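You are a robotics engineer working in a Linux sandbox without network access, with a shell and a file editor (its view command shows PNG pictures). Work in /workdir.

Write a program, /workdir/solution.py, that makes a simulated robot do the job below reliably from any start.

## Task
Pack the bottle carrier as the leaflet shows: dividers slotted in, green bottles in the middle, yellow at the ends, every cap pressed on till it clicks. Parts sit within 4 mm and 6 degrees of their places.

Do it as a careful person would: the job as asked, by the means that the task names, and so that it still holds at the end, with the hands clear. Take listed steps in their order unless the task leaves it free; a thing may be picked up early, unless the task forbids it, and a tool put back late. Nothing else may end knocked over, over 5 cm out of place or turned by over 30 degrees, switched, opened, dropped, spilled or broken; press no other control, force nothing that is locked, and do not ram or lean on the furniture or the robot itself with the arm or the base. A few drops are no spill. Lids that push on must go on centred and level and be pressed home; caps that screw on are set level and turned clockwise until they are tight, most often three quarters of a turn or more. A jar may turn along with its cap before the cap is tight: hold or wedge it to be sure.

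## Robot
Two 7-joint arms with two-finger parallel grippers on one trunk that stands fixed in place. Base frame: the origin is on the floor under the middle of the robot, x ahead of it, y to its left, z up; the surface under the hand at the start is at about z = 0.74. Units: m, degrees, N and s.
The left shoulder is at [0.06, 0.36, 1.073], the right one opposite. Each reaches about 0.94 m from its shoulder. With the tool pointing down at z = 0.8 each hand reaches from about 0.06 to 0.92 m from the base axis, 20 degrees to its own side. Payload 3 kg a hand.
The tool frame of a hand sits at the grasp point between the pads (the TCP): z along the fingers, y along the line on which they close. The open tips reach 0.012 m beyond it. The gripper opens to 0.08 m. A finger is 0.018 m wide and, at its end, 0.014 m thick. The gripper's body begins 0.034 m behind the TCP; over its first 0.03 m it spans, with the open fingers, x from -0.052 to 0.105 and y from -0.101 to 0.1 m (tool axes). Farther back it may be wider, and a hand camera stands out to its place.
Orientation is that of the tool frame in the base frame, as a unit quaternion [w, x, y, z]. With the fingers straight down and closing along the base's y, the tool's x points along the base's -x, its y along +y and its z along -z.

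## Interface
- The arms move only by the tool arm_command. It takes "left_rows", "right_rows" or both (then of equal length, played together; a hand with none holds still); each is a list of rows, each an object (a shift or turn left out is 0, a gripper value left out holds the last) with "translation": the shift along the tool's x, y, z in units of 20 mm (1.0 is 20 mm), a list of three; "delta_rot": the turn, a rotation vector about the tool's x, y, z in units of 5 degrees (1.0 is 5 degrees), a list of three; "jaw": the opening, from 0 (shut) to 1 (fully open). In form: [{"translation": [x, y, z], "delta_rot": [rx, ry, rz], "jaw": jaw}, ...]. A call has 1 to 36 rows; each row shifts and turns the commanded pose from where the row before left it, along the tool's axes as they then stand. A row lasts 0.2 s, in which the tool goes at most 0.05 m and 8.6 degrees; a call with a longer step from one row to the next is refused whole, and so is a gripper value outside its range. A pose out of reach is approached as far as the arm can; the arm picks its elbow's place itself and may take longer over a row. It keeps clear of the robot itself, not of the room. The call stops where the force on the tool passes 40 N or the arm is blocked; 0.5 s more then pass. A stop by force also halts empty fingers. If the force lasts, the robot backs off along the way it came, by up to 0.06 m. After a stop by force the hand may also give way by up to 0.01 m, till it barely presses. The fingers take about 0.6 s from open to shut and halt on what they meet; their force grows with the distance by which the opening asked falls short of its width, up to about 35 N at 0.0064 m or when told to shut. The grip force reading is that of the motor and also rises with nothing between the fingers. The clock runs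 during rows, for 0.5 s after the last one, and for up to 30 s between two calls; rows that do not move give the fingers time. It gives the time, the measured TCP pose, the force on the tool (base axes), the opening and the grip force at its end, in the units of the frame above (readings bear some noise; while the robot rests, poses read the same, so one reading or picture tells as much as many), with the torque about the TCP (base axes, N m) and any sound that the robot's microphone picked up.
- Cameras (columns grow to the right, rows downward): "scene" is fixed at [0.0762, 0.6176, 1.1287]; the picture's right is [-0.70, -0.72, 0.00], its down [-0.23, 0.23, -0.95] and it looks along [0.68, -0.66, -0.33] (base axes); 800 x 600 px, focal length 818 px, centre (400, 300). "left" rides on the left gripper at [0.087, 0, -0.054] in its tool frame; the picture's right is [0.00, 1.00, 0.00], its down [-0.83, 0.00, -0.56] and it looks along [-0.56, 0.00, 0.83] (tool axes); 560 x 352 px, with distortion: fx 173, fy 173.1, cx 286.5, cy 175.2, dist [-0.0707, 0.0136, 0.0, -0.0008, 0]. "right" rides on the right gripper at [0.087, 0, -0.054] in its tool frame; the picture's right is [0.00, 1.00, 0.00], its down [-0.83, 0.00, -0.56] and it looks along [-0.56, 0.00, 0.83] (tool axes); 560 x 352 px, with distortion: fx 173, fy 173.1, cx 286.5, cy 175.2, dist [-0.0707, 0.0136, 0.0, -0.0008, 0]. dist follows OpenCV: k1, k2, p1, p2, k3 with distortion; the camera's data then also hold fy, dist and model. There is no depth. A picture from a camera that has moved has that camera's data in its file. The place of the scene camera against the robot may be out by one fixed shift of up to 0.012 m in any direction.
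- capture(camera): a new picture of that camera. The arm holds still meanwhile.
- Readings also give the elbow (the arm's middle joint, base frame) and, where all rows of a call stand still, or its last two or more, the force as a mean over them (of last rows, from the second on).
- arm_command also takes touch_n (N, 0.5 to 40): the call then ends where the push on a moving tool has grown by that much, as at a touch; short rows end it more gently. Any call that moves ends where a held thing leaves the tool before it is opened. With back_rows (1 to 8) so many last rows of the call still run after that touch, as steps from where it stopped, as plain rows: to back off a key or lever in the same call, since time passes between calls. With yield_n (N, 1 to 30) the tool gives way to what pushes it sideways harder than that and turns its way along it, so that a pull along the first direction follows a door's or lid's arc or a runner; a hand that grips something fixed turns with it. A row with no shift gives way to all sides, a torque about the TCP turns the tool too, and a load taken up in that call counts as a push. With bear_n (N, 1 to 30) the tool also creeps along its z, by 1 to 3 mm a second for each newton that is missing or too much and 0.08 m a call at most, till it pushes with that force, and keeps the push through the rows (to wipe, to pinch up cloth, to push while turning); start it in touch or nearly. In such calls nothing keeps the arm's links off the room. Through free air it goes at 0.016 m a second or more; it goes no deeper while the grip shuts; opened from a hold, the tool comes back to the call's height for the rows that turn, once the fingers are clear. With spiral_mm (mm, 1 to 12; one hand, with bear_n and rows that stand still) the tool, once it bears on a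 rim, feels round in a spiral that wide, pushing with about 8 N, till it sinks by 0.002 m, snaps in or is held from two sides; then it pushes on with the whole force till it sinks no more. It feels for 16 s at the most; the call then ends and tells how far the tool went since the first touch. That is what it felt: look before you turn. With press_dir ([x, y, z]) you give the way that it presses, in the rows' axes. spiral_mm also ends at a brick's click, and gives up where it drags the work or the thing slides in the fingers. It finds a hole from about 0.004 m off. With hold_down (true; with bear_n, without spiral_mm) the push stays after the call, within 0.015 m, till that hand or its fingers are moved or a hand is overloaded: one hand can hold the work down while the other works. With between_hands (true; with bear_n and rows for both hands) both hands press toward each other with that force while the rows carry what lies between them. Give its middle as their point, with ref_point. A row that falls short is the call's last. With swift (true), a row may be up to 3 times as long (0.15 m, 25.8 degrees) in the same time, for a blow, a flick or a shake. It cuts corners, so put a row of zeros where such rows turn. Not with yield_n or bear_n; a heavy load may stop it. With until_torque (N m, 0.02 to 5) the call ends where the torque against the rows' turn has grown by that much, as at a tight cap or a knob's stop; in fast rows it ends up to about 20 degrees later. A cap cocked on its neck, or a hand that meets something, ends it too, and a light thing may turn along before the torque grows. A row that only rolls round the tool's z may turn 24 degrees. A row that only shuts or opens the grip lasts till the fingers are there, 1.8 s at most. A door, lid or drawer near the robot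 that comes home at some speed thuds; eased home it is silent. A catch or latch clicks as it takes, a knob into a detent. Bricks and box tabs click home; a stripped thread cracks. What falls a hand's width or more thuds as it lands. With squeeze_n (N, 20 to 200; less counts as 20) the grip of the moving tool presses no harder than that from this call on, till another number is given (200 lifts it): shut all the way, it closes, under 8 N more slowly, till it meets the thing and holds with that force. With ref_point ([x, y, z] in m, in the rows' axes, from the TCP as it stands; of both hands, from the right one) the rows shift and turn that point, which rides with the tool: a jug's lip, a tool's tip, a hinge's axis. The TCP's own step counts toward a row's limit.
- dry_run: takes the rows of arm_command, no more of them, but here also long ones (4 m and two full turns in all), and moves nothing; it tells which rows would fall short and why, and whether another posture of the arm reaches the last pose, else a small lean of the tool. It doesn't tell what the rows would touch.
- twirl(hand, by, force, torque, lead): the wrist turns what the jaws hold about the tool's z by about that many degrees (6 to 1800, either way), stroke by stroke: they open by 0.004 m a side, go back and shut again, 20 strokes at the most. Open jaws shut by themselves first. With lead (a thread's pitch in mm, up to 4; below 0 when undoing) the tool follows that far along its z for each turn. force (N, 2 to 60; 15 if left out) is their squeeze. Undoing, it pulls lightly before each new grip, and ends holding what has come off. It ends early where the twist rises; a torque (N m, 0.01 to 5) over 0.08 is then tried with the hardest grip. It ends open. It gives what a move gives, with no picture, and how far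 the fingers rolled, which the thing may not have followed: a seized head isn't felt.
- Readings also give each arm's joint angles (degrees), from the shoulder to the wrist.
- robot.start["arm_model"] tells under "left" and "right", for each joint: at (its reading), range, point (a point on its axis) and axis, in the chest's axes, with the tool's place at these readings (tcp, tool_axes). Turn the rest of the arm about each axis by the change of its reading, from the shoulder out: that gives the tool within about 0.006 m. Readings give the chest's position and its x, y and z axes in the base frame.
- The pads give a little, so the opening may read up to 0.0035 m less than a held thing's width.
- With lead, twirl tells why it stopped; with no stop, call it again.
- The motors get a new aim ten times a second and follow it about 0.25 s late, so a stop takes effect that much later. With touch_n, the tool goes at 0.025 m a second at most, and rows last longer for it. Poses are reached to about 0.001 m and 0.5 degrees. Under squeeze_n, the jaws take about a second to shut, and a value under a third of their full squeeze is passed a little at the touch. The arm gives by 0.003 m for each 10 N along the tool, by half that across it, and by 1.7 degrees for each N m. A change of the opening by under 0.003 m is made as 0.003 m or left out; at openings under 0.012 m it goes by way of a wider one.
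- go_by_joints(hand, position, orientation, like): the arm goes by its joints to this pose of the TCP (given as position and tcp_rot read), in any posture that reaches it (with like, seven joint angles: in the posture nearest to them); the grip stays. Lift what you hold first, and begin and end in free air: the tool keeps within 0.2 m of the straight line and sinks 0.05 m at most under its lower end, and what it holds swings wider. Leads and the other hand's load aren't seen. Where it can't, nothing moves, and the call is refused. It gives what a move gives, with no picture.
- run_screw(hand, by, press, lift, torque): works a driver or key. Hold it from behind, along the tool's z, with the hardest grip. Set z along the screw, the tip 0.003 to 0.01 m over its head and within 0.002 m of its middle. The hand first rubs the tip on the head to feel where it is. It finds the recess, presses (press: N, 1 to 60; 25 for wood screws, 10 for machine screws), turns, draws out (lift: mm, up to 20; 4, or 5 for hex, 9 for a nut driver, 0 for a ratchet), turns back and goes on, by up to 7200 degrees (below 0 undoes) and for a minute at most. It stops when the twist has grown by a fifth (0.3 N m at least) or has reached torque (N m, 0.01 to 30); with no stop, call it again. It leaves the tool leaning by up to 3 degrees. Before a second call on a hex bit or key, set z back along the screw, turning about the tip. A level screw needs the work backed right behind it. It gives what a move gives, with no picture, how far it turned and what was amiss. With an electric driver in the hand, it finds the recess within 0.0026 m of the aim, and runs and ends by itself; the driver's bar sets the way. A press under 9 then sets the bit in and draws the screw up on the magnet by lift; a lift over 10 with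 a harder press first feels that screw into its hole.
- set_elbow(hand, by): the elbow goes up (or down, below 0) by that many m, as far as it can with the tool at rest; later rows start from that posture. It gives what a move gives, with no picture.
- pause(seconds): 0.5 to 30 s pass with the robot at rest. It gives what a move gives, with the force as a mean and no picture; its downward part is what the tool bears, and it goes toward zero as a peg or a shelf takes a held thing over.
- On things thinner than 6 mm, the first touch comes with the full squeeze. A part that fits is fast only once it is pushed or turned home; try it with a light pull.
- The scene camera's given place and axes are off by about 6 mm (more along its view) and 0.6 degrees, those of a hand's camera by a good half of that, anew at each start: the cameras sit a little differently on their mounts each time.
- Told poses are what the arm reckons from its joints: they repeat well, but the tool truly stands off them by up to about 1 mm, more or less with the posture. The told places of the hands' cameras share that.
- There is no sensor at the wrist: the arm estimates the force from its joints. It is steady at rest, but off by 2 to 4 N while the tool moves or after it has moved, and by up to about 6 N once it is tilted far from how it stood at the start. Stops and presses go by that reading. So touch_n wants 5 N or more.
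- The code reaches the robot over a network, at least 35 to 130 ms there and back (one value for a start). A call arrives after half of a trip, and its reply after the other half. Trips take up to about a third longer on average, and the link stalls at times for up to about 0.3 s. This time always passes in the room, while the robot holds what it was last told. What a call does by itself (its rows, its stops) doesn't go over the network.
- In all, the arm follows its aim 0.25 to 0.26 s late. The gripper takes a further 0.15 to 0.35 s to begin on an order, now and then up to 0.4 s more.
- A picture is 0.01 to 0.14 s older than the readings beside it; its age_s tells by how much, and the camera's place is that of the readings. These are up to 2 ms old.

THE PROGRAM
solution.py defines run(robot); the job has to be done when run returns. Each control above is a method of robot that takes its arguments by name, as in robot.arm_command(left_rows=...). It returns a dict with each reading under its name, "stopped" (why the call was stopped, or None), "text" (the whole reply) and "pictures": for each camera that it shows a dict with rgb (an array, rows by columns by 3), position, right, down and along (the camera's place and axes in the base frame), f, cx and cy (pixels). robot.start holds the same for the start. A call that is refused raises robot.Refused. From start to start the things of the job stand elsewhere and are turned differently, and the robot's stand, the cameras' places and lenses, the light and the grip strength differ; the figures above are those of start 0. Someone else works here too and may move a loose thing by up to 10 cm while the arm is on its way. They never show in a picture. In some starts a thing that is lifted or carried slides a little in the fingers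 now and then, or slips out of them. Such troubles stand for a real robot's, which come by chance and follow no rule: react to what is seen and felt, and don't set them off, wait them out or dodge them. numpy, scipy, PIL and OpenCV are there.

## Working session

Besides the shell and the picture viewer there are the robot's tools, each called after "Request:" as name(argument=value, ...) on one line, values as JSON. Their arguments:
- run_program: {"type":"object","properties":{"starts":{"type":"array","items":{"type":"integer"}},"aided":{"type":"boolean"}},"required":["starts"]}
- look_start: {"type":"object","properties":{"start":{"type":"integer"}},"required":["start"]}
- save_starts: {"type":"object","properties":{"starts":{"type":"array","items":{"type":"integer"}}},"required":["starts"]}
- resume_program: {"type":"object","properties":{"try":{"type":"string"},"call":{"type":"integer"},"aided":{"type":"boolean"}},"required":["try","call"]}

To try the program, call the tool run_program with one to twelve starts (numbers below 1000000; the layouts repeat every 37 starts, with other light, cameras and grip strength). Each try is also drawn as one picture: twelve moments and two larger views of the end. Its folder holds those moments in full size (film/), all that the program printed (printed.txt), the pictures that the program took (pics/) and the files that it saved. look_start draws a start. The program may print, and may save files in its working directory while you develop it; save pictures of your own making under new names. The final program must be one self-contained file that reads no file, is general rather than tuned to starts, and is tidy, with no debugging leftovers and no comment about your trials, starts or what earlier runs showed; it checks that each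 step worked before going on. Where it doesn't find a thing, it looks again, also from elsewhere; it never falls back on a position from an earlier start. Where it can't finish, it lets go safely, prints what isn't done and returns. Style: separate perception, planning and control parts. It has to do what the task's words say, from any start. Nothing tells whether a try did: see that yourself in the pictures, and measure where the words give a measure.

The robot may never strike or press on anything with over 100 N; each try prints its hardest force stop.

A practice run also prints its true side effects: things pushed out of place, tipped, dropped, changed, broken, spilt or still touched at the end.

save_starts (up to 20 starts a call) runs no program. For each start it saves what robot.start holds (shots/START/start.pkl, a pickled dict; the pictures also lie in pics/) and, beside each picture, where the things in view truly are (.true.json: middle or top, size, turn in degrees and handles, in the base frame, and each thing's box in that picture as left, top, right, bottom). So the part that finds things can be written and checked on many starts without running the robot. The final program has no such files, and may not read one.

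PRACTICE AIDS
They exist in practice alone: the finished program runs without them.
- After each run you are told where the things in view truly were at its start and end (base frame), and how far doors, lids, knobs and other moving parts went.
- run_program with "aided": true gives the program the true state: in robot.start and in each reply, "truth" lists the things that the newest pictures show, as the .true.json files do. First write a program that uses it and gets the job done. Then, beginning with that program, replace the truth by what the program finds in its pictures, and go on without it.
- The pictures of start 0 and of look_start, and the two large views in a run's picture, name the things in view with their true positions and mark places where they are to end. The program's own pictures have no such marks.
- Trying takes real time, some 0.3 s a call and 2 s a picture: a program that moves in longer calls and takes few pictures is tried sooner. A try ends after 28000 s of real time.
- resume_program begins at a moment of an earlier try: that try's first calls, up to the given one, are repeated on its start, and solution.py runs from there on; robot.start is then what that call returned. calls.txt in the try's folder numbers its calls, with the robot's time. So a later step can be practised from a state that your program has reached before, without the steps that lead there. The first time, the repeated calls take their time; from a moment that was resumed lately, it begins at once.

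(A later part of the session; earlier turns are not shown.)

```bash
cd /workdir && cat src/30_planning.py
```

```text
# ======================================================================================
# Planning
# ======================================================================================

SHOULDER_AT = np.array([0.06, 0.36, 1.073])
ARM_LENGTH, WRIST_OFFSET, TOOL_LENGTH = 0.713, 0.088, 0.207
CLEAR_HEIGHT = 0.905           # above everything that stands on the table
MARGIN = 0.005
GRIP_HEIGHT = {"cap": 0.016, "carrier": 0.055, **dict.fromkeys(DIVIDERS, 0.050), **dict.fromkeys(BOTTLES, 0.137)}
TIPPING_LEANS = {"cap": (45, -23), **dict.fromkeys(BOTTLES, (45,))}
TIPPING_ANGLE = {"cap": 70, **dict.fromkeys(BOTTLES, 90)}      # a cap falls the rest of the way
COST_OF_MOVING = {"cap": 1.0, **dict.fromkeys(BOTTLES, 2.0)}
HOME_RADIUS = 0.038

# One way to put a hand somewhere; blockers are the loose things that have to be moved first.
Option = namedtuple("Option", "cost side tool blockers")
NO_OPTION = Option(np.inf, 0, None, frozenset())


def cheapest(options):
    return min(options, key=lambda option: option.cost, default=NO_OPTION)


def wrist_centre(side, at):
    """The yaw of a downward tool at which the last joint is in the middle of its range."""
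    return np.degrees(np.arctan2(at[1] - side * SHOULDER_AT[1], at[0] - SHOULDER_AT[0])) - 45 * side


def toward_shoulder(side, point):
    return SHOULDER_AT * [1, side, 1] - point


def wrist_at(side, tool):
    """Where the wrist's joints meet: behind the tool, and set off toward the shoulder."""
    forward = tool.axes[:, 2]
    behind = tool.at - TOOL_LENGTH * forward
    back = toward_shoulder(side, behind)
    return behind + WRIST_OFFSET * unit(back - (back @ forward) * forward)


def strain(side, *tools):
    """How awkward the worst of these poses is for an arm (side 1 is left); infinite if it is out of reach."""
    worst = 0.0
    for tool in tools:
        spare = ARM_LENGTH - np.linalg.norm(toward_shoulder(side, wrist_at(side, tool)))
        twist = abs(wrap(tool.yaw - wrist_centre(side, tool.at)))
        across = -side * tool.at[1]
        if not 0.006 < spare < 0.5 or twist > 150 or across > 0.25:
            return np.inf
        worst = max(worst, 0.4 * ramp(spare, 0.04, 0.0) + 0.2 * (twist / 150) ** 4 + 0.2 * ramp(across, -0.1, 0.25))
    return worst


def rest_pose(side):
    return Pose.hand((0.42, 0.42 * side, 1.15), 0)


def within_reach(side, tool):
    """The pose, drawn toward the arm's shoulder as far as is needed to reach it with ease."""
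    inward = unit(toward_shoulder(side, tool.at) * [1, 1, 0])
    poses = [tool.shifted(*(length * inward)) for length in np.arange(0.0, 0.3, 0.01)]
    return next((pose for pose in poses if strain(side, pose) < 0.5), poses[-1])


def drawn_in(side, tool):
    """The pose, drawn toward the arm's shoulder to where the wrist can turn freely."""
    inward = toward_shoulder(side, tool.at) * [1, 1, 0]
    return tool.shifted(*(unit(inward) * max(np.linalg.norm(inward) - 0.5, 0.0)))


def side_viewpoint(side, divider):
    """Where the free hand sees a held divider nearly face-on, keeping clear of the hand that holds it."""
    own_way, normal = unit(np.array([-1.0, side, 0.0])), divider.pose.axes[:, 0] * [1, 1, 0]
    way = unit(normal * np.sign(normal @ own_way) + 0.6 * own_way)
    return Pose.hand(divider.middle + 0.18 * way + 0.085 * UP, np.degrees(np.arctan2(-way[1], -way[0])), -30)


def box_points(x, y, z, spacing=0.012):
    """A lattice through a box, given as the ranges along its axes."""
    ticks = [np.linspace(low, high, int(np.ceil((high - low) / spacing)) + 1) for low, high in (x, y, z)]
    return np.stack(np.meshgrid(*ticks), axis=-1).reshape(-1, 3)


@lru_cache
def hand_points(opening):
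    """Points on the fingers and on the underside and edges of the gripper's body, in the tool's frame."""
    fingers = [(x, side * (opening / 2 + depth), z) for side in (-1, 1) for x in (-0.009, 0.0, 0.009)
               for z, thickness in ((0.012, 0.014), (0.002, 0.015), (-0.01, 0.018), (-0.022, 0.026))
               for depth in (0.0, thickness / 2, thickness)]
    body = [box_points(x, y, (z, z)) for z in (-0.034, -0.07)
            for x, y in (((-0.052, 0.036), (-0.101, 0.101)), ((0.048, 0.105), (-0.036, 0.036)))]
    return np.concatenate([fingers, *body])


def wrist_points(side, tool):
    """Points round the links behind the gripper, which come down low when the tool leans far."""
    wrist = wrist_at(side, tool)
    centres = [*tool.world(np.outer((-0.11, -0.16, -0.21, -0.26), UP)),
               *(wrist + np.outer((0.0, 0.07, 0.14), unit(toward_shoulder(side, wrist))))]
    ball = 0.062 * unit(box_points((-1, 1), (-1, 1), (-1, 1), 0.5))
    return np.concatenate([centre + ball for centre in centres])


def thing_points(thing):
    """Points on the upright faces of a box, or round the foot of a round thing."""
    if thing.kind not in BOXES:
        return thing.pose.world([turn(z=angle)[:, 0] * PROFILES[thing.kind][1][0] for angle in range(0, 360, 30)])
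    x, y, height = BOXES[thing.kind]
    points = box_points((-x, x), (-y, y), (0.01, 0.01))
    return thing.pose.world(points[np.isclose(np.abs(points[:, :2]), (x, y)).any(axis=1)])


def swept(points, shift):
    steps = np.linspace(0, 1, int(np.linalg.norm(shift) / 0.012) + 2)
    return (points + steps[:, None, None] * shift).reshape(-1, 3)


def gaps(points, things):
    """The least distance from the points to each thing that is near them."""
    low, high = points.min(axis=0), points.max(axis=0)
    found = {}
    for thing in things:
        middle, reach = thing.middle, thing.radius + 0.02
        if (middle > low - reach).all() and (middle < high + reach).all():
            near = points[(np.abs(points - middle) < reach).all(axis=1)]
            if len(near):
                found[thing] = thing.gap(near).min()
    return found


def hindrance(points, things, movable):
    """The things in the way of the points, and a cost: small for a tight fit, infinite if they cannot be moved."""
    near = gaps(points, things)
    blockers = frozenset(thing for thing, gap in near.items() if gap < MARGIN)
    if not blockers <= set(movable):
        return frozenset(), np.inf
    return blockers, 0.4 * ramp(min((gap for gap in near.values() if gap >= MARGIN), default=1.0), 0.016, MARGIN)


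def clearing_cost(blockers):
    return sum(COST_OF_MOVING[thing.kind] for thing in blockers)


def carry_height(tool, load=None):
    """Height of the TCP at which the hand and what it holds pass over everything."""
    below = 0.008 - (hand_points(FULL_OPENING) @ tool.axes[2]).min()
    if load:
        held = load.moved_to(tool * load.pose)
        below = max(below, tool.at[2] - held.footing.at[2])
    return CLEAR_HEIGHT + below


def grip_width(thing, tool):
    """How wide the thing is between the pads."""
    if thing.kind in BOXES:
        return CARRIER_WALL if thing.kind == "carrier" else DIVIDER_THICKNESS
    return round(2 * float(np.interp(thing.pose.local(tool.at)[2], *PROFILES[thing.kind])), 4)


def opening_to_pick(width):
    return width + (0.011 if width <= DIVIDER_THICKNESS else 0.018)


def opening_to_release(width):
    return max(width + 0.008, 0.014)


def grips(kind, tipped=STANDING, sliding=False):
    """The tool poses that hold a thing of this kind, against its footing, each with a cost."""
    height = BOTTLE_RADIUS if tipped and kind in BOTTLES else GRIP_HEIGHT[kind]
    if kind == "carrier":
        x, y = CARRIER_HALF - CARRIER_WALL / 2
        spots = [(sx * x, sy * CELL_PITCH / 2, 90) for sx, sy in product((-1, 1), repeat=2)]
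        spots += [(sx * CELL_PITCH / 2, sy * y, 0) for sx, sy in product((-1, 1), repeat=2)]
        return [(0.2 * (yaw == 0), Pose.hand((x, y, height), yaw + flip)) for x, y, yaw in spots for flip in (0, 180)]
    if kind in DIVIDERS:
        offsets = (0.0, 0.02, 0.035) if kind == "long" or sliding else (0.018, 0.032)
        return [(6 * abs(y) + abs(lean) / 20, Pose.hand((0, y, height), yaw, lean))
                for lean in (0, 12, -12, 24) for y in np.union1d(offsets, np.negative(offsets)) for yaw in (90, -90)]
    return [(abs(lean) / 30, Pose.hand((0, 0, height), yaw, lean))
            for lean in (0, -8, 10, 20, 30) for yaw in range(0, 360, 180 if tipped == LYING else 15)]


def pick_options(thing, obstacles, movable, shift=None):
    """The ways to grip a thing and then lift it or, with a shift, slide it over the table."""
    for cost, grip in grips(thing.kind, thing.tipped, shift is not None):
        tool = thing.footing * grip
        if shift is None:
            later = tool.at_height(carry_height(tool, thing.moved_to(tool.inverse() * thing.pose)))
        else:
            later = tool.shifted(*shift)
        strains = {side: strain(side, tool, later) for side in (1, -1)}
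        if min(strains.values()) < np.inf:
            points = tool.world(hand_points(opening_to_pick(grip_width(thing, tool))))
            blockers, tight = hindrance(points if shift is None else swept(points, shift), obstacles, movable)
            cost += tight + clearing_cost(blockers)
            yield from (Option(cost + extra, side, tool, blockers) for side, extra in strains.items()
                        if cost + extra < np.inf)


def put_options(side, load, place, obstacles, movable=()):
    """The tool poses that bring a held thing to a place, turned about the vertical in any way that will do."""
    hand = hand_points(opening_to_release(grip_width(load, Pose(np.zeros(3)))))
    middle = Pose(load.moved_to(place).middle)
    for yaw in range(0, 360, 180 if load.kind in DIVIDERS else 15):
        tool = middle * Pose.flat(0, 0, yaw, 0) * middle.inverse() * place * load.pose.inverse()
        cost = strain(side, tool, tool.at_height(carry_height(tool, load)))
        if cost < np.inf:
            blockers, tight = hindrance(tool.world(hand), obstacles, movable)
            yield Option(cost + tight + clearing_cost(blockers), side, tool, blockers)


def put_option(side, load, place, obstacles, movable=()):
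    return cheapest(put_options(side, load, place, obstacles, movable))


def as_gripped(tool, thing):
    """How a thing lies in the tool's frame once the jaws have centred it and turned it to the pads."""
    spin = wrap(tool.yaw + 90 * (thing.kind in DIVIDERS) - thing.pose.yaw, 0, 180)
    axes = turn(z=spin) @ thing.pose.axes
    pose = tool.inverse() * Pose(thing.middle - axes @ UP * thing.height / 2, axes)
    return thing.moved_to(Pose(pose.at * [1, 0, 1], pose.axes))


def tool_for(place, load, like):
    """The tool pose that brings a held thing to a place, turned as much like another as its shape allows."""
    spin = (like * load.pose).yaw - place.yaw
    return place * Pose.flat(0, 0, 180 * round(spin / 180) if load.kind in DIVIDERS else spin, 0) * load.pose.inverse()


def seat_obstacles(scene, seat):
    """What the hand must miss at a seat; the fingers may enter the carrier and pass the part's own bottle."""
    place = scene.seated(seat).pose
    packed = [thing for thing in scene.packed if thing.kind not in DIVIDERS and distance(thing.pose, place) > 0.01]
    return [*scene.loose, *packed]


def failures_like(scene, pick):
    return sum(failed.side == pick.side and distance(failed.tool, pick.tool) < 0.015
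               and np.linalg.norm(turn_between(failed.tool.axes, pick.tool.axes)) < 25 for failed in scene.failed_picks)


def ranked_picks(scene, things):
    """All ways to pick up one of the things, as (pick, thing), best first; those like a failed one cost more."""
    picks = [(pick._replace(cost=pick.cost + 0.5 * failures_like(scene, pick)), thing) for thing in things
             for pick in pick_options(thing, scene.things(thing, scene.rack), scene.loose)]
    return sorted(picks, key=lambda pair: pair[0].cost)


def plan_transfer(scene, things, seats):
    """Choose a thing, a grip and a seat that the same arm can serve; gives (pick, thing, seat) or None."""
    best, best_cost = None, np.inf
    for pick, thing in ranked_picks(scene, things)[:60]:
        if pick.cost >= best_cost or best and pick.cost > best[0].cost + 0.15 and best_cost < pick.cost + 0.9:
            break
        load = as_gripped(pick.tool, thing)
        for seat in sorted(seats, key=lambda seat: -pick.side * scene.seated(seat).pose.at[1]):
            put = put_option(pick.side, load, scene.seated(seat).pose, seat_obstacles(scene, seat), scene.loose)
            if put.cost < np.inf:
                if pick.cost + put.cost < best_cost:
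                    best = pick._replace(blockers=(pick.blockers | put.blockers) - {thing}), thing, seat
                    best_cost = pick.cost + put.cost
                break
    return best


def plan_clearing(scene, things):
    """Which of these things, or of those in their way, to move first; gives (pick, thing) or None."""
    for _ in range(4):
        best = next(iter(ranked_picks(scene, things)), None)
        if best is None or not best[0].blockers:
            return best
        things = best[0].blockers
    return None


def plan_parking(scene, side, tool, load, reserved):
    """A free spot for a held thing, well away from the reserved things; for a fallen one, with room to stand it up."""
    home, held = scene.carrier.moved_to(scene.homes["carrier"]), load.moved_to(tool * load.pose)
    spots = box_points((0.33, 0.66), home.pose.at[1] + np.array([-0.36, 0.36]), (TABLE + 0.01,) * 2, 0.02)
    reach = held.radius if held.tipped else BOTTLE_RADIUS
    room = np.min([*(thing.gap(spots) - 0.11 for thing in (home, scene.carrier, scene.rack, *reserved)),
                   *(thing.gap(spots) - reach - 0.038 for thing in scene.loose)], axis=0)
    costs = np.linalg.norm(spots[:, :2] - tool.xy, axis=1) + 20 * np.maximum(-room, 0)
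    best = NO_OPTION
    for spot in spots[np.argsort(costs)[:450:3] if held.tipped else np.argsort(costs)[:150]]:
        place = Pose.flat(*spot[:2]) * rest_frame(load.kind, held.tipped)
        puts = [put for put in put_options(side, load, place, scene.things()) if put.cost < 0.6]
        if held.tipped:
            puts = [put._replace(cost=min(plan_tipping(scene, load.moved_to(put.tool * load.pose)).cost, 99))
                    for put in (puts if held.tipped == LYING else puts[:1])]
        best = cheapest([best, *puts])
        if best.cost < 0.6:
            break
    return best


# ---- Standing up what has fallen over --------------------------------------------------------

def tipping_path(thing, tool, steps):
    """Tool poses that tip a gripped thing up over its rim, which stays on the table; the tool leans the other way."""
    axis = -np.sign(tool.axes[2, 0]) * tool.axes[:, 1]
    rim = Pose(thing.footing.at + np.cross(axis, UP) * (thing.height / 2 if thing.tipped == LYING else thing.half_width))
    return [Pose(rim.at + 0.0015 * UP, turn(*(angle * axis))) * rim.inverse() * tool
            for angle in np.linspace(0, TIPPING_ANGLE[thing.kind], steps + 1)]


def tipping_grips(thing):
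    """Far leaning tool poses that hold a fallen thing near the end that is to come up."""
    lying = thing.tipped == LYING
    at = (lying * (GRIP_HEIGHT[thing.kind] - thing.height / 2), 0, max(thing.half_width, 0.0185))
    return [thing.footing * Pose.hand(at, yaw, lean) for lean in TIPPING_LEANS[thing.kind]
            for yaw in ([180 * (lean < 0)] if lying else range(0, 360, 30))]


def plan_tipping(scene, thing):
    """The best grip with which a fallen thing can be tipped up where it lies."""
    options = []
    for tool, side in product(tipping_grips(thing), (1, -1)):
        path = tipping_path(thing, tool, 4)
        cost = strain(side, *path, *(pose.at_height(carry_height(pose)) for pose in path[::4]))
        if cost == np.inf:
            continue
        wrist = np.concatenate([wrist_points(side, pose) for pose in path])
        if wrist[:, 2].min() > TABLE + 0.025:
            hand = [pose.world(hand_points(opening_to_pick(grip_width(thing, tool)))) for pose in path]
            upright = thing_points(thing.moved_to(path[-1] * tool.inverse() * thing.pose))
            blockers, tight = hindrance(np.concatenate([wrist, upright, *hand]), scene.things(thing), scene.loose)
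            pick = Option(cost + tight + clearing_cost(blockers), side, tool, blockers)
            options.append(pick._replace(cost=pick.cost + 2 * failures_like(scene, pick)))
    return cheapest(options)


# ---- Sliding the rack and the carrier ------------------------------------------------------

# The handle is what the hand grips: the carrier itself, or a divider in the rack.
Slide = namedtuple("Slide", "cost shift handle pick blockers")
NO_SLIDE = Slide(np.inf, None, None, None, frozenset())


def slide_option(bodies, handles, shift, obstacles, movable):
    if not shift.any():
        return Slide(0.0, shift, None, None, frozenset())
    blockers, tight = hindrance(swept(np.concatenate([thing_points(body) for body in bodies]), shift),
                                obstacles, movable)
    if tight == np.inf:
        return NO_SLIDE
    options = [Slide(0.2 + tight + pick.cost + clearing_cost(blockers - pick.blockers), shift, handle, pick,
                     blockers | pick.blockers)
               for handle in handles for pick in pick_options(handle, obstacles, movable, shift)]
    return min(options, key=lambda slide: slide.cost, default=NO_SLIDE)


def choose_slide(shifts, outlook, slide_by):
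    """The best slide. outlook(shift) gives the cost and the blockers of the work that follows it."""
    best = NO_SLIDE
    for (cost, blockers), shift in sorted(((outlook(shift), shift) for shift in shifts),
                                          key=lambda pair: pair[0][0] + clearing_cost(pair[0][1])):
        if cost + clearing_cost(blockers) >= best.cost:
            break
        slide = slide_by(shift)
        total = cost + slide.cost + clearing_cost(blockers - slide.blockers)
        if total < best.cost:
            best = slide._replace(cost=total, blockers=slide.blockers | blockers)
    return best


def shift_grid(x, y, spacing):
    """Shifts on a grid through zero that covers both ranges."""
    ticks = [spacing * np.arange(np.floor(low / spacing), np.ceil(high / spacing) + 1) for low, high in (x, y)]
    return [np.array([dx, dy, 0.0]) for dx, dy in product(*ticks)]


def rack_shifts(rack, low, high):
    """The rack follows a divider only across that divider's face, as its slots are open at the ends."""
    return [shift[0] * rack.pose.axes[:, 0] for shift in shift_grid((low, high), (0, 0), 0.01)]


def summed(options):
    """Cost and blockers of several options together; a blocker has to be moved only once."""
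    cost = sum(option.cost - clearing_cost(option.blockers) for option in options) / max(len(options), 1)
    return cost, frozenset().union(*(option.blockers for option in options))


def plan_rack_pull(scene):
    """Where to slide the rack so that each of its dividers can be taken; the carrier will make way."""
    def outlook(shift):
        cost, blockers = summed([cheapest(pick_options(divider.moved_to(divider.pose.shifted(*shift)),
                                                       scene.loose, scene.loose)) for divider in scene.racked])
        return 2 * cost + 6 * np.linalg.norm(shift), blockers

    shorts = [divider for divider in scene.racked if divider.kind == "short"]
    return choose_slide(rack_shifts(scene.rack, -0.2, 0.0), outlook,
                        lambda shift: slide_option([scene.rack, *scene.racked], shorts, shift, scene.loose, scene.loose))


def plan_rack_return(scene):
    """Where to slide the rack so that it is near its home and its last divider can still be taken."""
    def outlook(shift):
        away = distance(scene.rack.pose.shifted(*shift), scene.homes["rack"])
        cost, blockers = summed([cheapest(pick_options(divider.moved_to(divider.pose.shifted(*shift)),
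                                                       scene.loose, scene.loose)) for divider in scene.racked])
        return cost + 3 * away + (20 + 100 * away) * (away > HOME_RADIUS), blockers

    return choose_slide(rack_shifts(scene.rack, 0.0, 0.2), outlook, lambda shift: slide_option(
        [scene.rack, *scene.racked], scene.racked, shift, [scene.carrier, *scene.loose], scene.loose))


def slide_carrier_by(scene, shift):
    return slide_option([scene.carrier], [scene.carrier], shift, [scene.rack, *scene.racked, *scene.loose], scene.loose)


def plan_work_spot(scene, rack_shift):
    """Where to slide the carrier so that the rack has room and the dividers can be put in."""
    rack_path = swept(np.concatenate([thing_points(thing) for thing in (scene.rack, *scene.racked)]), rack_shift)

    def outlook(shift):
        carrier = scene.carrier.moved_to(scene.carrier.pose.shifted(*shift))
        if carrier.gap(rack_path).min() < (0.012 if rack_shift.any() else 0.0):
            return np.inf, frozenset()
        side = 1 if carrier.pose.at[1] > 0 else -1
        loads = {kind: Thing(kind, min(grips(kind), key=lambda grip: grip[0])[1].inverse()) for kind in DIVIDERS}
        cost, blockers = summed([put_option(side, loads[seat.kind], carrier.pose * seat.place, scene.loose, scene.loose)
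                                 for seat in scene.open_seats(*DIVIDERS)])
        return cost + 3 * np.linalg.norm(shift), blockers

    return choose_slide(shift_grid((-0.22, 0.0), (-0.08, 0.08), 0.02), outlook, partial(slide_carrier_by, scene))


def hemmed_in(scene, carrier_pose):
    """The caps that could no longer be picked up once the carrier stands packed at this pose."""
    carrier = Thing("carrier", carrier_pose)
    full = [carrier, *(Thing(seat.kind, carrier_pose * seat.place) for seat in scene.seats if seat.kind in BOTTLES)]
    caps = [thing for thing in scene.loose if thing.kind == "cap"]
    return frozenset(cap for cap in caps if carrier.gap(cap.middle) < 0.075 and (
        carrier.gap(cap.middle) < 0.05 or not any(pick.cost < 1 for pick in pick_options(cap, full, ()))))


def plan_packing_spot(scene):
    """Where to slide the carrier for the bottles and caps: near its home, in reach, and clear of the caps."""
    home = scene.homes["carrier"]

    @lru_cache
    def stuck(cap):
        return not any(pick_options(cap, scene.things(cap, scene.rack), scene.loose))

    def outlook(shift):
        pose = scene.carrier.pose.shifted(*shift)
        away = distance(pose, home)
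        cells = [Pose.hand(pose.world([0.026, y, 0]), 0).at_height(1.04) for y in (-0.078, -0.026, 0.026, 0.078)]
        reach = [strain(side, cell) for side, half in ((-1, cells[:2]), (1, cells[2:])) for cell in half]
        caps = hemmed_in(scene, pose)
        cost = min(max(reach), 3.0) + (4 + 10 * away) * (away > HOME_RADIUS)
        return np.inf if any(map(stuck, caps)) else cost, caps

    back = (home.at - scene.carrier.pose.at) * [1, 1, 0]
    shifts = [np.zeros(3), *(back + extra for extra in shift_grid((-0.072, 0.018), (-0.036, 0.036), 0.018))]
    return choose_slide(shifts, outlook, partial(slide_carrier_by, scene))
```

```bash
cd /workdir && cat src/40_control.py; cat dev_tail.py; cat e9.py; cat ed.py; cat ck.py; cat dv.py
```

```text
# ======================================================================================
# Control
# ======================================================================================

TRAVEL_STEP, SLOW_STEP, LAST_STEP, TURN_STEP = 0.04, 0.015, 0.004, 8.0       # per row
ROWS_PER_CALL = 36
GENTLE, FIRM = 7.0, 30.0                                                     # pushes in N
SOFT_SQUEEZE, FULL_SQUEEZE = 20, 200
SHOULDER_TURN_LIMIT = 150


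class Arm:
    """Moves one arm, and keeps track of the pose that its rows have commanded and of what it holds."""

    def __init__(self, robot, name):
        self.robot, self.name = robot, name
        self.side = 1 if name == "left" else -1
        self.reply = robot.start
        self.aim = self.pose
        self.load = None       # the held thing, with its pose in the tool's frame
        self.width = 0.0       # of what the fingers were last shut on
        self.clicks = 0
        self.camera = Camera(robot.start["pictures"][name])

    def reading(self, what):
        return self.reply[f"{self.name}_{what}"]

    @property
    def pose(self):
        axes = Rotation.from_quat(np.roll(self.reading("tcp_rot"), -1)).as_matrix()
        return Pose(np.array(self.reading("position")), axes)

    @property
    def opening(self):
        return self.reading("gripper_width")

    @property
    def held(self):
        """The load, with its pose in the base frame."""
        return self.load.moved_to(self.pose * self.load.pose)

    def view_of(self, picture):
        return View(self.camera, picture, self.reading("position"), self.opening)

    def look(self):
        return self.view_of(self.robot.capture(camera=self.name)["pictures"][self.name])

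    def _path(self, start, end, step):
        """Poses from start to end; the turn about the vertical goes the way that the wrist allows."""
        first, last = (wrap(pose.yaw, wrist_centre(self.side, pose.at)) for pose in (start, end))
        rest = turn(z=-first) @ start.axes
        lean = turn_between(rest, turn(z=-last) @ end.axes)
        length = np.linalg.norm(end.at - start.at)
        angle = abs(last - first) + np.linalg.norm(lean)
        count = max(1, int(np.ceil(max(length / step, angle / TURN_STEP) - 1e-6)))
        shares = np.linspace(0, 1, count + 1)[1:]
        if length / count > 2 * LAST_STEP:
            shares = np.insert(shares, -1, 1 - LAST_STEP / length)
        return [Pose(start.at + s * (end.at - start.at), turn(z=first + s * (last - first)) @ rest @ turn(*(s * lean)))
                for s in shares]

    def _send(self, rows, **options):
        """Play rows and keep the reckoned aim near the readings; False if the arm did not get to it."""
        try:
            self.reply = self.robot.arm_command(**{f"{self.name}_rows": rows}, **options)
        except self.robot.Refused as refusal:
            self.aim = self.pose
            raise Setback(f"a move of the {self.name} arm was refused: {refusal}") from refusal
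        self.clicks += any(sound in str(self.reply.get("heard")) for sound in ("snap", "click"))
        pose = self.pose
        miss, twist = pose.at - self.aim.at, turn_between(self.aim.axes, pose.axes)
        pressing = np.linalg.norm(self.reading("ft_force")) >= GENTLE
        arrived = (not self.reply["stopped"] and "out of reach" not in self.reply["text"]
                   and (pressing or np.linalg.norm(miss) < 0.015))
        if not arrived:
            self.aim = pose
        elif not pressing:
            self.aim = Pose(self.aim.at + 0.4 * miss, self.aim.axes @ turn(*(0.4 * twist)))
        if self.load and (self.opening < self.width / 3 or "left the tool" in self.reply["text"]):
            kind, self.load = self.load.kind, None
            raise Setback(f"the {NAMES[kind]} slipped out of the {self.name} hand")
        return arrived

    def _rows(self, poses):
        return [{"translation": (start.local(end.at) / 0.02).tolist(),
                 "delta_rot": (turn_between(start.axes, end.axes) / 5).tolist()}
                for start, end in zip([self.aim, *poses], poses)]

    def can_reach(self, *goals):
        return "short" not in self.robot.dry_run(**{f"{self.name}_rows": self._rows(goals)})["text"]

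    def try_move(self, *goals, step=TRAVEL_STEP, opening=None, **options):
        """Go through the goals in straight lines; False if stopped on the way."""
        poses = []
        for goal in goals:
            poses += self._path(poses[-1] if poses else self.aim, goal, step)
        for first in range(0, len(poses), ROWS_PER_CALL):
            stretch = poses[first:first + ROWS_PER_CALL]
            rows, self.aim = self._rows(stretch), stretch[-1]
            if opening is not None:
                rows[0]["jaw"] = opening / FULL_OPENING
            if not self._send(rows, **options):
                return False
        return True

    def move(self, *goals, **options):
        if not self.try_move(*goals, **options):
            raise Setback(f"the {self.name} arm was stopped: {self.reply['stopped'] or 'out of reach'}")

    def rise(self):
        """Go straight up till the hand and its load pass over everything."""
        height = carry_height(self.aim, self.load)
        if self.aim.at[2] < height - 0.003:
            self.move(self.aim.at_height(height), step=SLOW_STEP)

    def travel(self, goal, opening=None):
        """Go up, across, and down to the goal, feeling for a touch on the way down.

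        The shoulder can wind up toward the end of its range; going by way of the rest pose unwinds it.
        """
        self.rise()
        above = goal.at_height(max(goal.at[2], carry_height(goal, self.load)))
        direct = strain(self.side, *self._path(self.aim, above, TRAVEL_STEP)) < np.inf
        detour = [] if direct else [drawn_in(self.side, pose) for pose in (self.aim, above)]
        arrived = self.try_move(*detour, above, opening=opening)
        if self.reply["stopped"]:
            raise Setback(f"the {self.name} arm was stopped: {self.reply['stopped']}")
        if not arrived or abs(self.reading("joint angles")[0]) > SHOULDER_TURN_LIMIT:
            self.move(rest_pose(self.side), above)
        if goal.at[2] < above.at[2] - 0.001:
            self.lower(goal)

    def lower(self, goal):
        self.move(goal, step=SLOW_STEP, touch_n=GENTLE + 1)

    def settle(self, goal, tolerance=0.0003):
        """Come down on the goal in short steps, again and again until the reading agrees sideways."""
        bias = np.zeros(3)
        for _ in range(4):
            self.move(goal.shifted(*(bias + 0.005 * UP)), goal.shifted(*bias), step=0.005)
            miss = (goal.at - self.pose.at) * [1, 1, 0]
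            if np.linalg.norm(miss) < tolerance:
                break
            bias = 0.4 * miss

    def push(self, goal, force, beyond=0.008):
        """Go down to and past the goal until the push has grown to this force; gives the height left above it."""
        self.try_move(goal.shifted(z=-beyond), step=LAST_STEP if force < FIRM else LAST_STEP / 2, touch_n=force)
        return self.pose.at[2] - goal.at[2]

    def set_opening(self, opening, **options):
        return self._send([{"jaw": opening / FULL_OPENING}], **options)

    def grip(self, thing):
        """Shut the fingers, softly while they centre the thing; open them again if they do not meet it."""
        self.width = grip_width(thing, self.pose)
        self.set_opening(0.0, squeeze_n=SOFT_SQUEEZE)
        if not (self.set_opening(0.0, squeeze_n=FULL_SQUEEZE) and -0.002 < self.opening - self.width < 0.007):
            self.set_opening(opening_to_pick(self.width))
            raise Setback(f"the {self.name} hand did not get hold of the {NAMES[thing.kind]}")

    def shut_empty(self):
        self.set_opening(0.0)
        if self.opening > 0.005:
            self.set_opening(FULL_OPENING)
            raise Setback(f"something stayed between the fingers of the {self.name} hand")

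    def release(self):
        self.load = None
        self.set_opening(opening_to_release(self.width))
        self.rise()

    def let_down(self):
        """Lower the load where it is until something bears it, and let go."""
        self.try_move(self.aim.at_height(TABLE), step=SLOW_STEP, touch_n=GENTLE)
        self.release()


# ---------------- dev only
import pickle, traceback
np.set_printoptions(precision=1,suppress=True,linewidth=200)
LOG=[]; STATE={'truth':None,'prev':None,'n':0}
LF=open('log.txt','w')
def log(*a): print(*a,file=LF,flush=True)
def both(*a): print(*a); log(*a)
def tpose(x): return np.array(x['centre'])
def _look(self):
    g=self.robot.capture(camera=self.name); T=g.get('truth'); STATE['n']+=1
    p=g['pictures'][self.name]
    LOG.append((self.name,p,self.reading('position'),self.opening,(self.camera.mount.at,self.camera.mount.axes),self.camera.cast,T,
                (self.load.kind,self.load.pose.at,self.load.pose.axes) if self.load else None))
    line=f'  look {len(LOG)-1} call {STATE["n"]} {self.name} {self.pose.at*1e3} yaw {self.pose.yaw:.0f} j {self.reading("joint angles")[0]:.0f}'
    if T:
        held=None
        if self.load:
            h=self.held; held=min(range(len(T)),key=lambda i:np.linalg.norm(tpose(T[i])-h.middle)); x=T[held]
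            if np.linalg.norm(tpose(x)-h.middle)<0.03: line+=f' held[{held}] true-believed {(tpose(x)-h.middle)@self.pose.axes*1e3} tilt {x["tilt"]} ({h.pose.tilt:.1f})'
            else: held=None
        P=STATE['truth']
        if P and len(P)==len(T):
            for i,(a,b) in enumerate(zip(P,T)):
                d=np.linalg.norm(tpose(a)-tpose(b))
                if i!=held and a['name']==b['name'] and d>0.0035: line+=f'\n      moved [{i}] {b["name"]} {tpose(a)*1e3}->{tpose(b)*1e3} tilt {b["tilt"]} yaw {b["yaw"]}'
        STATE['truth']=T
    log(line)
    return self.view_of(p)
Arm.look=_look
_send0=Arm._send
def _send(self,rows,**o):
    STATE['n']+=1
    try: return _send0(self,rows,**o)
    finally:
        r=self.reply
        ex=[l for l in r['text'].split('\n') if not any(l.startswith(k) for k in ('t:','left_','right_','chest','left joint','right joint','truth'))]
        if r['stopped'] or r.get('heard') or 'out of reach' in r['text']:
            log(f'    call {STATE["n"]} t={r["t"]} {self.name} {o} at {self.pose.at*1e3} F {np.array(self.reading("ft_force"))} w {self.opening} {str(ex).split('; the commanded')[0].replace('the force on the tool changed by as much as was asked','touch')[:200]} {r.get('heard') or ''}')
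Arm._send=_send
_grip=Arm.grip
def _g(self,kind):
    try: return _grip(self,kind)
    finally: log(f'    grip {kind.kind} w {self.opening} at {self.pose.at*1e3} F {self.reading("gripper_force")}')
Arm.grip=_g
def near_truth(th):
    T=STATE['truth']
    if not T: return ''
    x=min(T,key=lambda x:np.linalg.norm(tpose(x)-th.middle)); d=tpose(x)-th.middle
    return f'true-est {d*1e3} dyaw {wrap(x["yaw"]+90-th.pose.yaw,0,180):.1f}' if np.linalg.norm(d)<0.03 else ''
_refine=refine
def refine(*a,**k):
    r=_refine(*a,**k); STATE['fit']=r[1]; return r
def fitinfo(): f=STATE['fit']; return f'sup {f.support:.2f} n {f.count} weak {f.weakest:.2f} v {f.values}'
def trace(name,info):
    f=globals()[name]
    def g(*a,**k):
        r=f(*a,**k); log('   ',name,info(r,*a,**k)); return r
    globals()[name]=g
trace('locate',lambda r,s,t,v:f'{t.kind} {r} {fitinfo()} {near_truth(t)}')
trace('carrier_in',lambda r,s,*a,**k:f'{fitinfo()} '+(f'{r.xy*1e3} {r.yaw:.1f}' if r else 'None'))
trace('locate_neck',lambda r,v,b,f:f'{fitinfo()} '+(near_truth(b.moved_to(Pose(r-UP*BOTTLE_HEIGHT))) if r is not None else 'None'))
def moved(h,r,t): return f'change(tool) {(r.at-h.pose.at)@t.axes*1e3} turn {turn_between(h.pose.axes,r.axes)} '+near_truth(h.moved_to(r)) if r is not None else 'None'
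trace('measure_held',lambda r,v,h,t,*o:f'{h.kind} {fitinfo()} '+moved(h,r,t))
trace('measure_from_aside',lambda r,s,v,h,t,d:moved(h,r,t))
trace('seen_in_seat',lambda r,s,seat,v:f'{desc(seat)} {r} {fitinfo()}')
trace('read_scene',lambda r,s,v:f'missing {r} carrier {s.carrier.pose.xy*1e3} rack {s.rack.pose.xy*1e3} {s.rack.pose.yaw:.1f} '+' '.join(desc(t) for t in s.loose))
trace('plan_parking',lambda r,*a:desc(r) if r.tool else None)
trace('calibrate_hand_camera',lambda r,*a:f'{r[1].support:.2f} {r[1].values}')
def desc(x):
    if isinstance(x,Thing): return f'{x.kind}{x.footing.xy*1e3}'+(f'<{x.tipped} yaw {x.pose.yaw:.0f}>' if x.tipped else '')
    if isinstance(x,Arm): return x.name
    if isinstance(x,Seat): return f'seat:{x.kind}{x.place.xy*1e3}'
    if isinstance(x,Option): return f'opt({x.cost:.1f},{x.side},yaw {x.tool.yaw:.0f},lean {180-x.tool.tilt:.0f})'
    if isinstance(x,Slide): return f'slide({x.cost:.1f},{None if x.shift is None else x.shift*1e3},{[desc(b) for b in x.blockers]})'
    if isinstance(x,(list,frozenset,tuple)): return str([desc(b) for b in x])
    if isinstance(x,Pose): return f'yaw {x.yaw:.0f} lean {180-x.tilt:.0f}'
    return str(x)
def step_trace(name):
    f=getattr(Job,name)
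    def g(self,*a,**k):
        log(f'{name} [call {STATE["n"]}]',*map(desc,a))
        try: return f(self,*a,**k)
        except Setback as e:
            if not getattr(e,'told',0): e.told=1; both(f'!! call {STATE["n"]} look {len(LOG)-1} in {name}: {e}')
            raise
    setattr(Job,name,g)
for n in ('calibrate','survey','take','clear_away','put_down','slide','insert','put_cap_on','press_home','inspect','deliver','stand_up'): step_trace(n)
_push=Arm.push
def _p(self,goal,force,*a):
    r=_push(self,goal,force,*a); log(f'    push {force} left {r*1e3:.1f} side {(self.pose.at-goal.at)[:2]*1e3}'); return r
Arm.push=_p
PATIENCE=25
def run(robot):
    job=Job(robot)
    try:
        try: job.work()
        finally: job.finish()
    except Exception: both(traceback.format_exc())
    finally:
        both('calls',STATE['n'],'looks',len(LOG)); pickle.dump(LOG,open('log.pkl','wb'))
def run(robot):
    job=Job(robot); S=job.scene
    rng=np.random.default_rng(int(robot.start['left_position'][0]*1e4))
    def tilts(): return [(x['name'][-3:],np.array(x['centre'][:2])*1e3,x['tilt']) for x in STATE['truth'] if x['tilt']>5]
    try:
        job.calibrate(); job.survey()
        for kind in ('cap','cap','cap',rng.choice(BOTTLES)):
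            picks=[p for p in ranked_picks(S,[t for t in S.loose if t.kind==kind and (kind!='cap' or t.pose.at[1]>0)]) if not p[0].blockers]
            pick,thing=picks[rng.integers(min(len(picks),30))]
            arm=job.take(pick,thing)
            for k in range(100):
                at=np.array([*thing.pose.xy+rng.normal(0,0.03,2),0.83 if kind=='cap' else 0.885])
                tool=Pose.hand(at,rng.uniform(-180,180),48)
                if strain(arm.side,tool,tool.at_height(1.0))<0.5 and hindrance(np.concatenate([tool.world(hand_points(0.04)),wrist_points(arm.side,tool),tool.world([[0,0,z] for z in (0.05,0.1,0.14) if kind!='cap'] or [[0,0,0]])]),S.things(),())[1]<0.3: break
            arm.travel(tool); arm.release()
        job.surveyed=False
        for n in range(30):
            try:
                holder=next((a for a in job.arms.values() if a.load),None)
                if holder: job.put_down(holder)
                elif not job.surveyed:
                    job.survey(); both('truth',tilts(),'seen',[desc(t) for t in S.loose if t.tipped],len(S.loose))
                else:
                    fallen=[t for t in S.loose if t.tipped]
                    if not fallen: break
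                    job.stand_up(fallen[0])
            except Setback as e: job.surveyed=False
    except Exception: both(traceback.format_exc())
    finally:
        both('calls',STATE['n'],'looks',len(LOG)); pickle.dump(LOG,open('log.pkl','wb'))
def sub(f,a,b):
    f=[p for p in __import__('glob').glob(f'/workdir/src/{f}*')][0] if f[0].isdigit() else f
    s=open(f).read(); assert s.count(a)==1,(f,a,s.count(a)); open(f,'w').write(s.replace(a,b))
def between(f,a,b,new):
    """replace from the start of a up to (not including) b"""
    f=[p for p in __import__('glob').glob(f'/workdir/src/{f}*')][0] if f[0].isdigit() else f
    s=open(f).read(); assert s.count(a)==1,(f,a,s.count(a)); i=s.index(a); j=s.index(b,i+1) if b else len(s)
    open(f,'w').write(s[:i]+new+s[j:])
"""summary of tries from their logs"""
import sys,glob,re,os
for d in sorted(sum((glob.glob('runs/'+a) for a in sys.argv[1:]),[]),key=lambda d:(d[:8],int(d.split('start')[1]))):
    print('==',d[5:],' / '.join(l.strip()[:150] for l in open(d+'/printed.txt') if not l.startswith('Looking again')))
import glob,pickle,time,sys
exec(''.join(open(f).read() for f in sorted(glob.glob('/workdir/src/*.py'))))
from tools import sheet
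np.set_printoptions(precision=2,suppress=True,linewidth=200)
def load_log(run):
    out=[]
    for h,p,pos,op,off,cast,truth,*more in pickle.load(open(f'/workdir/runs/{run}/log.pkl','rb')):
        cam=Camera(p); cam.mount=off if isinstance(off,Pose) else Pose(*off) if isinstance(off,tuple) else MOUNT.nudged(off); cam.cast=cast
        v=View(cam,p,pos,op); v.truth=truth; v.hand=h; v.load=Thing(more[0][0],Pose(*more[0][1:])) if more and more[0] else None; out.append(v)
    return out
def bgr(v): return v.picture['rgb'][...,::-1].copy()
def zoom(v,box=(180,130,400,310),s=3,curves=(),label=None):
    x0,y0,x1,y1=box
    im=cv2.resize(bgr(v)[y0:y1,x0:x1],None,fx=s,fy=s,interpolation=cv2.INTER_CUBIC)
    for c in curves:
        if c.view is not v: continue
        for p,u in zip(c.pixels,c.usable):
            q=(p-[x0,y0]+0.5)*s-0.5
            cv2.circle(im,(int(q[0]*8),int(q[1]*8)),8,(255,0,255) if u else (255,255,0),-1,cv2.LINE_AA,3)
    if label is not None: cv2.putText(im,str(label),(4,16),0,0.55,(255,0,0),2)
    return im
def start_views(k):
    S=pickle.load(open(f'/workdir/shots/{k}/start.pkl','rb'))
    V=[View(Camera(S['pictures'][h]),S['pictures'][h],S[h+'_position'],0.08) for h in ('left','right')]
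    import json
    T={}
    for c in ('scene','left','right'):
        for x in json.load(open(f'/workdir/shots/{k}/pics/000_{c}.true.json'))['things']: T[tuple(x['centre'])]=x
    return V,list(T.values())
SURV=(37,39,40,42,44,48,50,52,53)
def survey_views(k):
    V=load_log(f'013_start{k}')
    cams={v.hand:v.camera for v in V}
    for v in V: v.camera=cams[v.hand]
    T=V[-1].truth
    return V,T
def marks(v,curves,box,s=4,reach=2,label=None,others=()):
    x0,y0,x1,y1=box
    im=cv2.resize(bgr(v)[y0:y1,x0:x1],None,fx=s,fy=s,interpolation=cv2.INTER_CUBIC)
    for c in curves:
        c=c._replace(usable=c.usable&~v.hidden(c.points,others))
        e,f=find_edges(c,reach)
        for p,u,q,g in zip(c.pixels,c.usable,e,f):
            if not u: continue
            d=lambda p,col,r: cv2.circle(im,tuple(int(a*8) for a in ((p-[x0,y0]+0.5)*s-0.5)),r,col,-1,cv2.LINE_AA,3)
            ok=g and np.linalg.norm(p-q)<0.8
            d(p,(255,255,0) if ok else (255,0,255),12)
            if g and not ok: d(q,(255,0,0),10)
    if label is not None: cv2.putText(im,str(label),(4,16),0,0.55,(255,0,0),2)
    return im
def around(v,p,w,h):
    x,y=v.project(p); x=int(np.clip(x-w/2,0,560-w)); y=int(np.clip(y-h/2,0,352-h)); return (x,y,x+w,y+h)
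```

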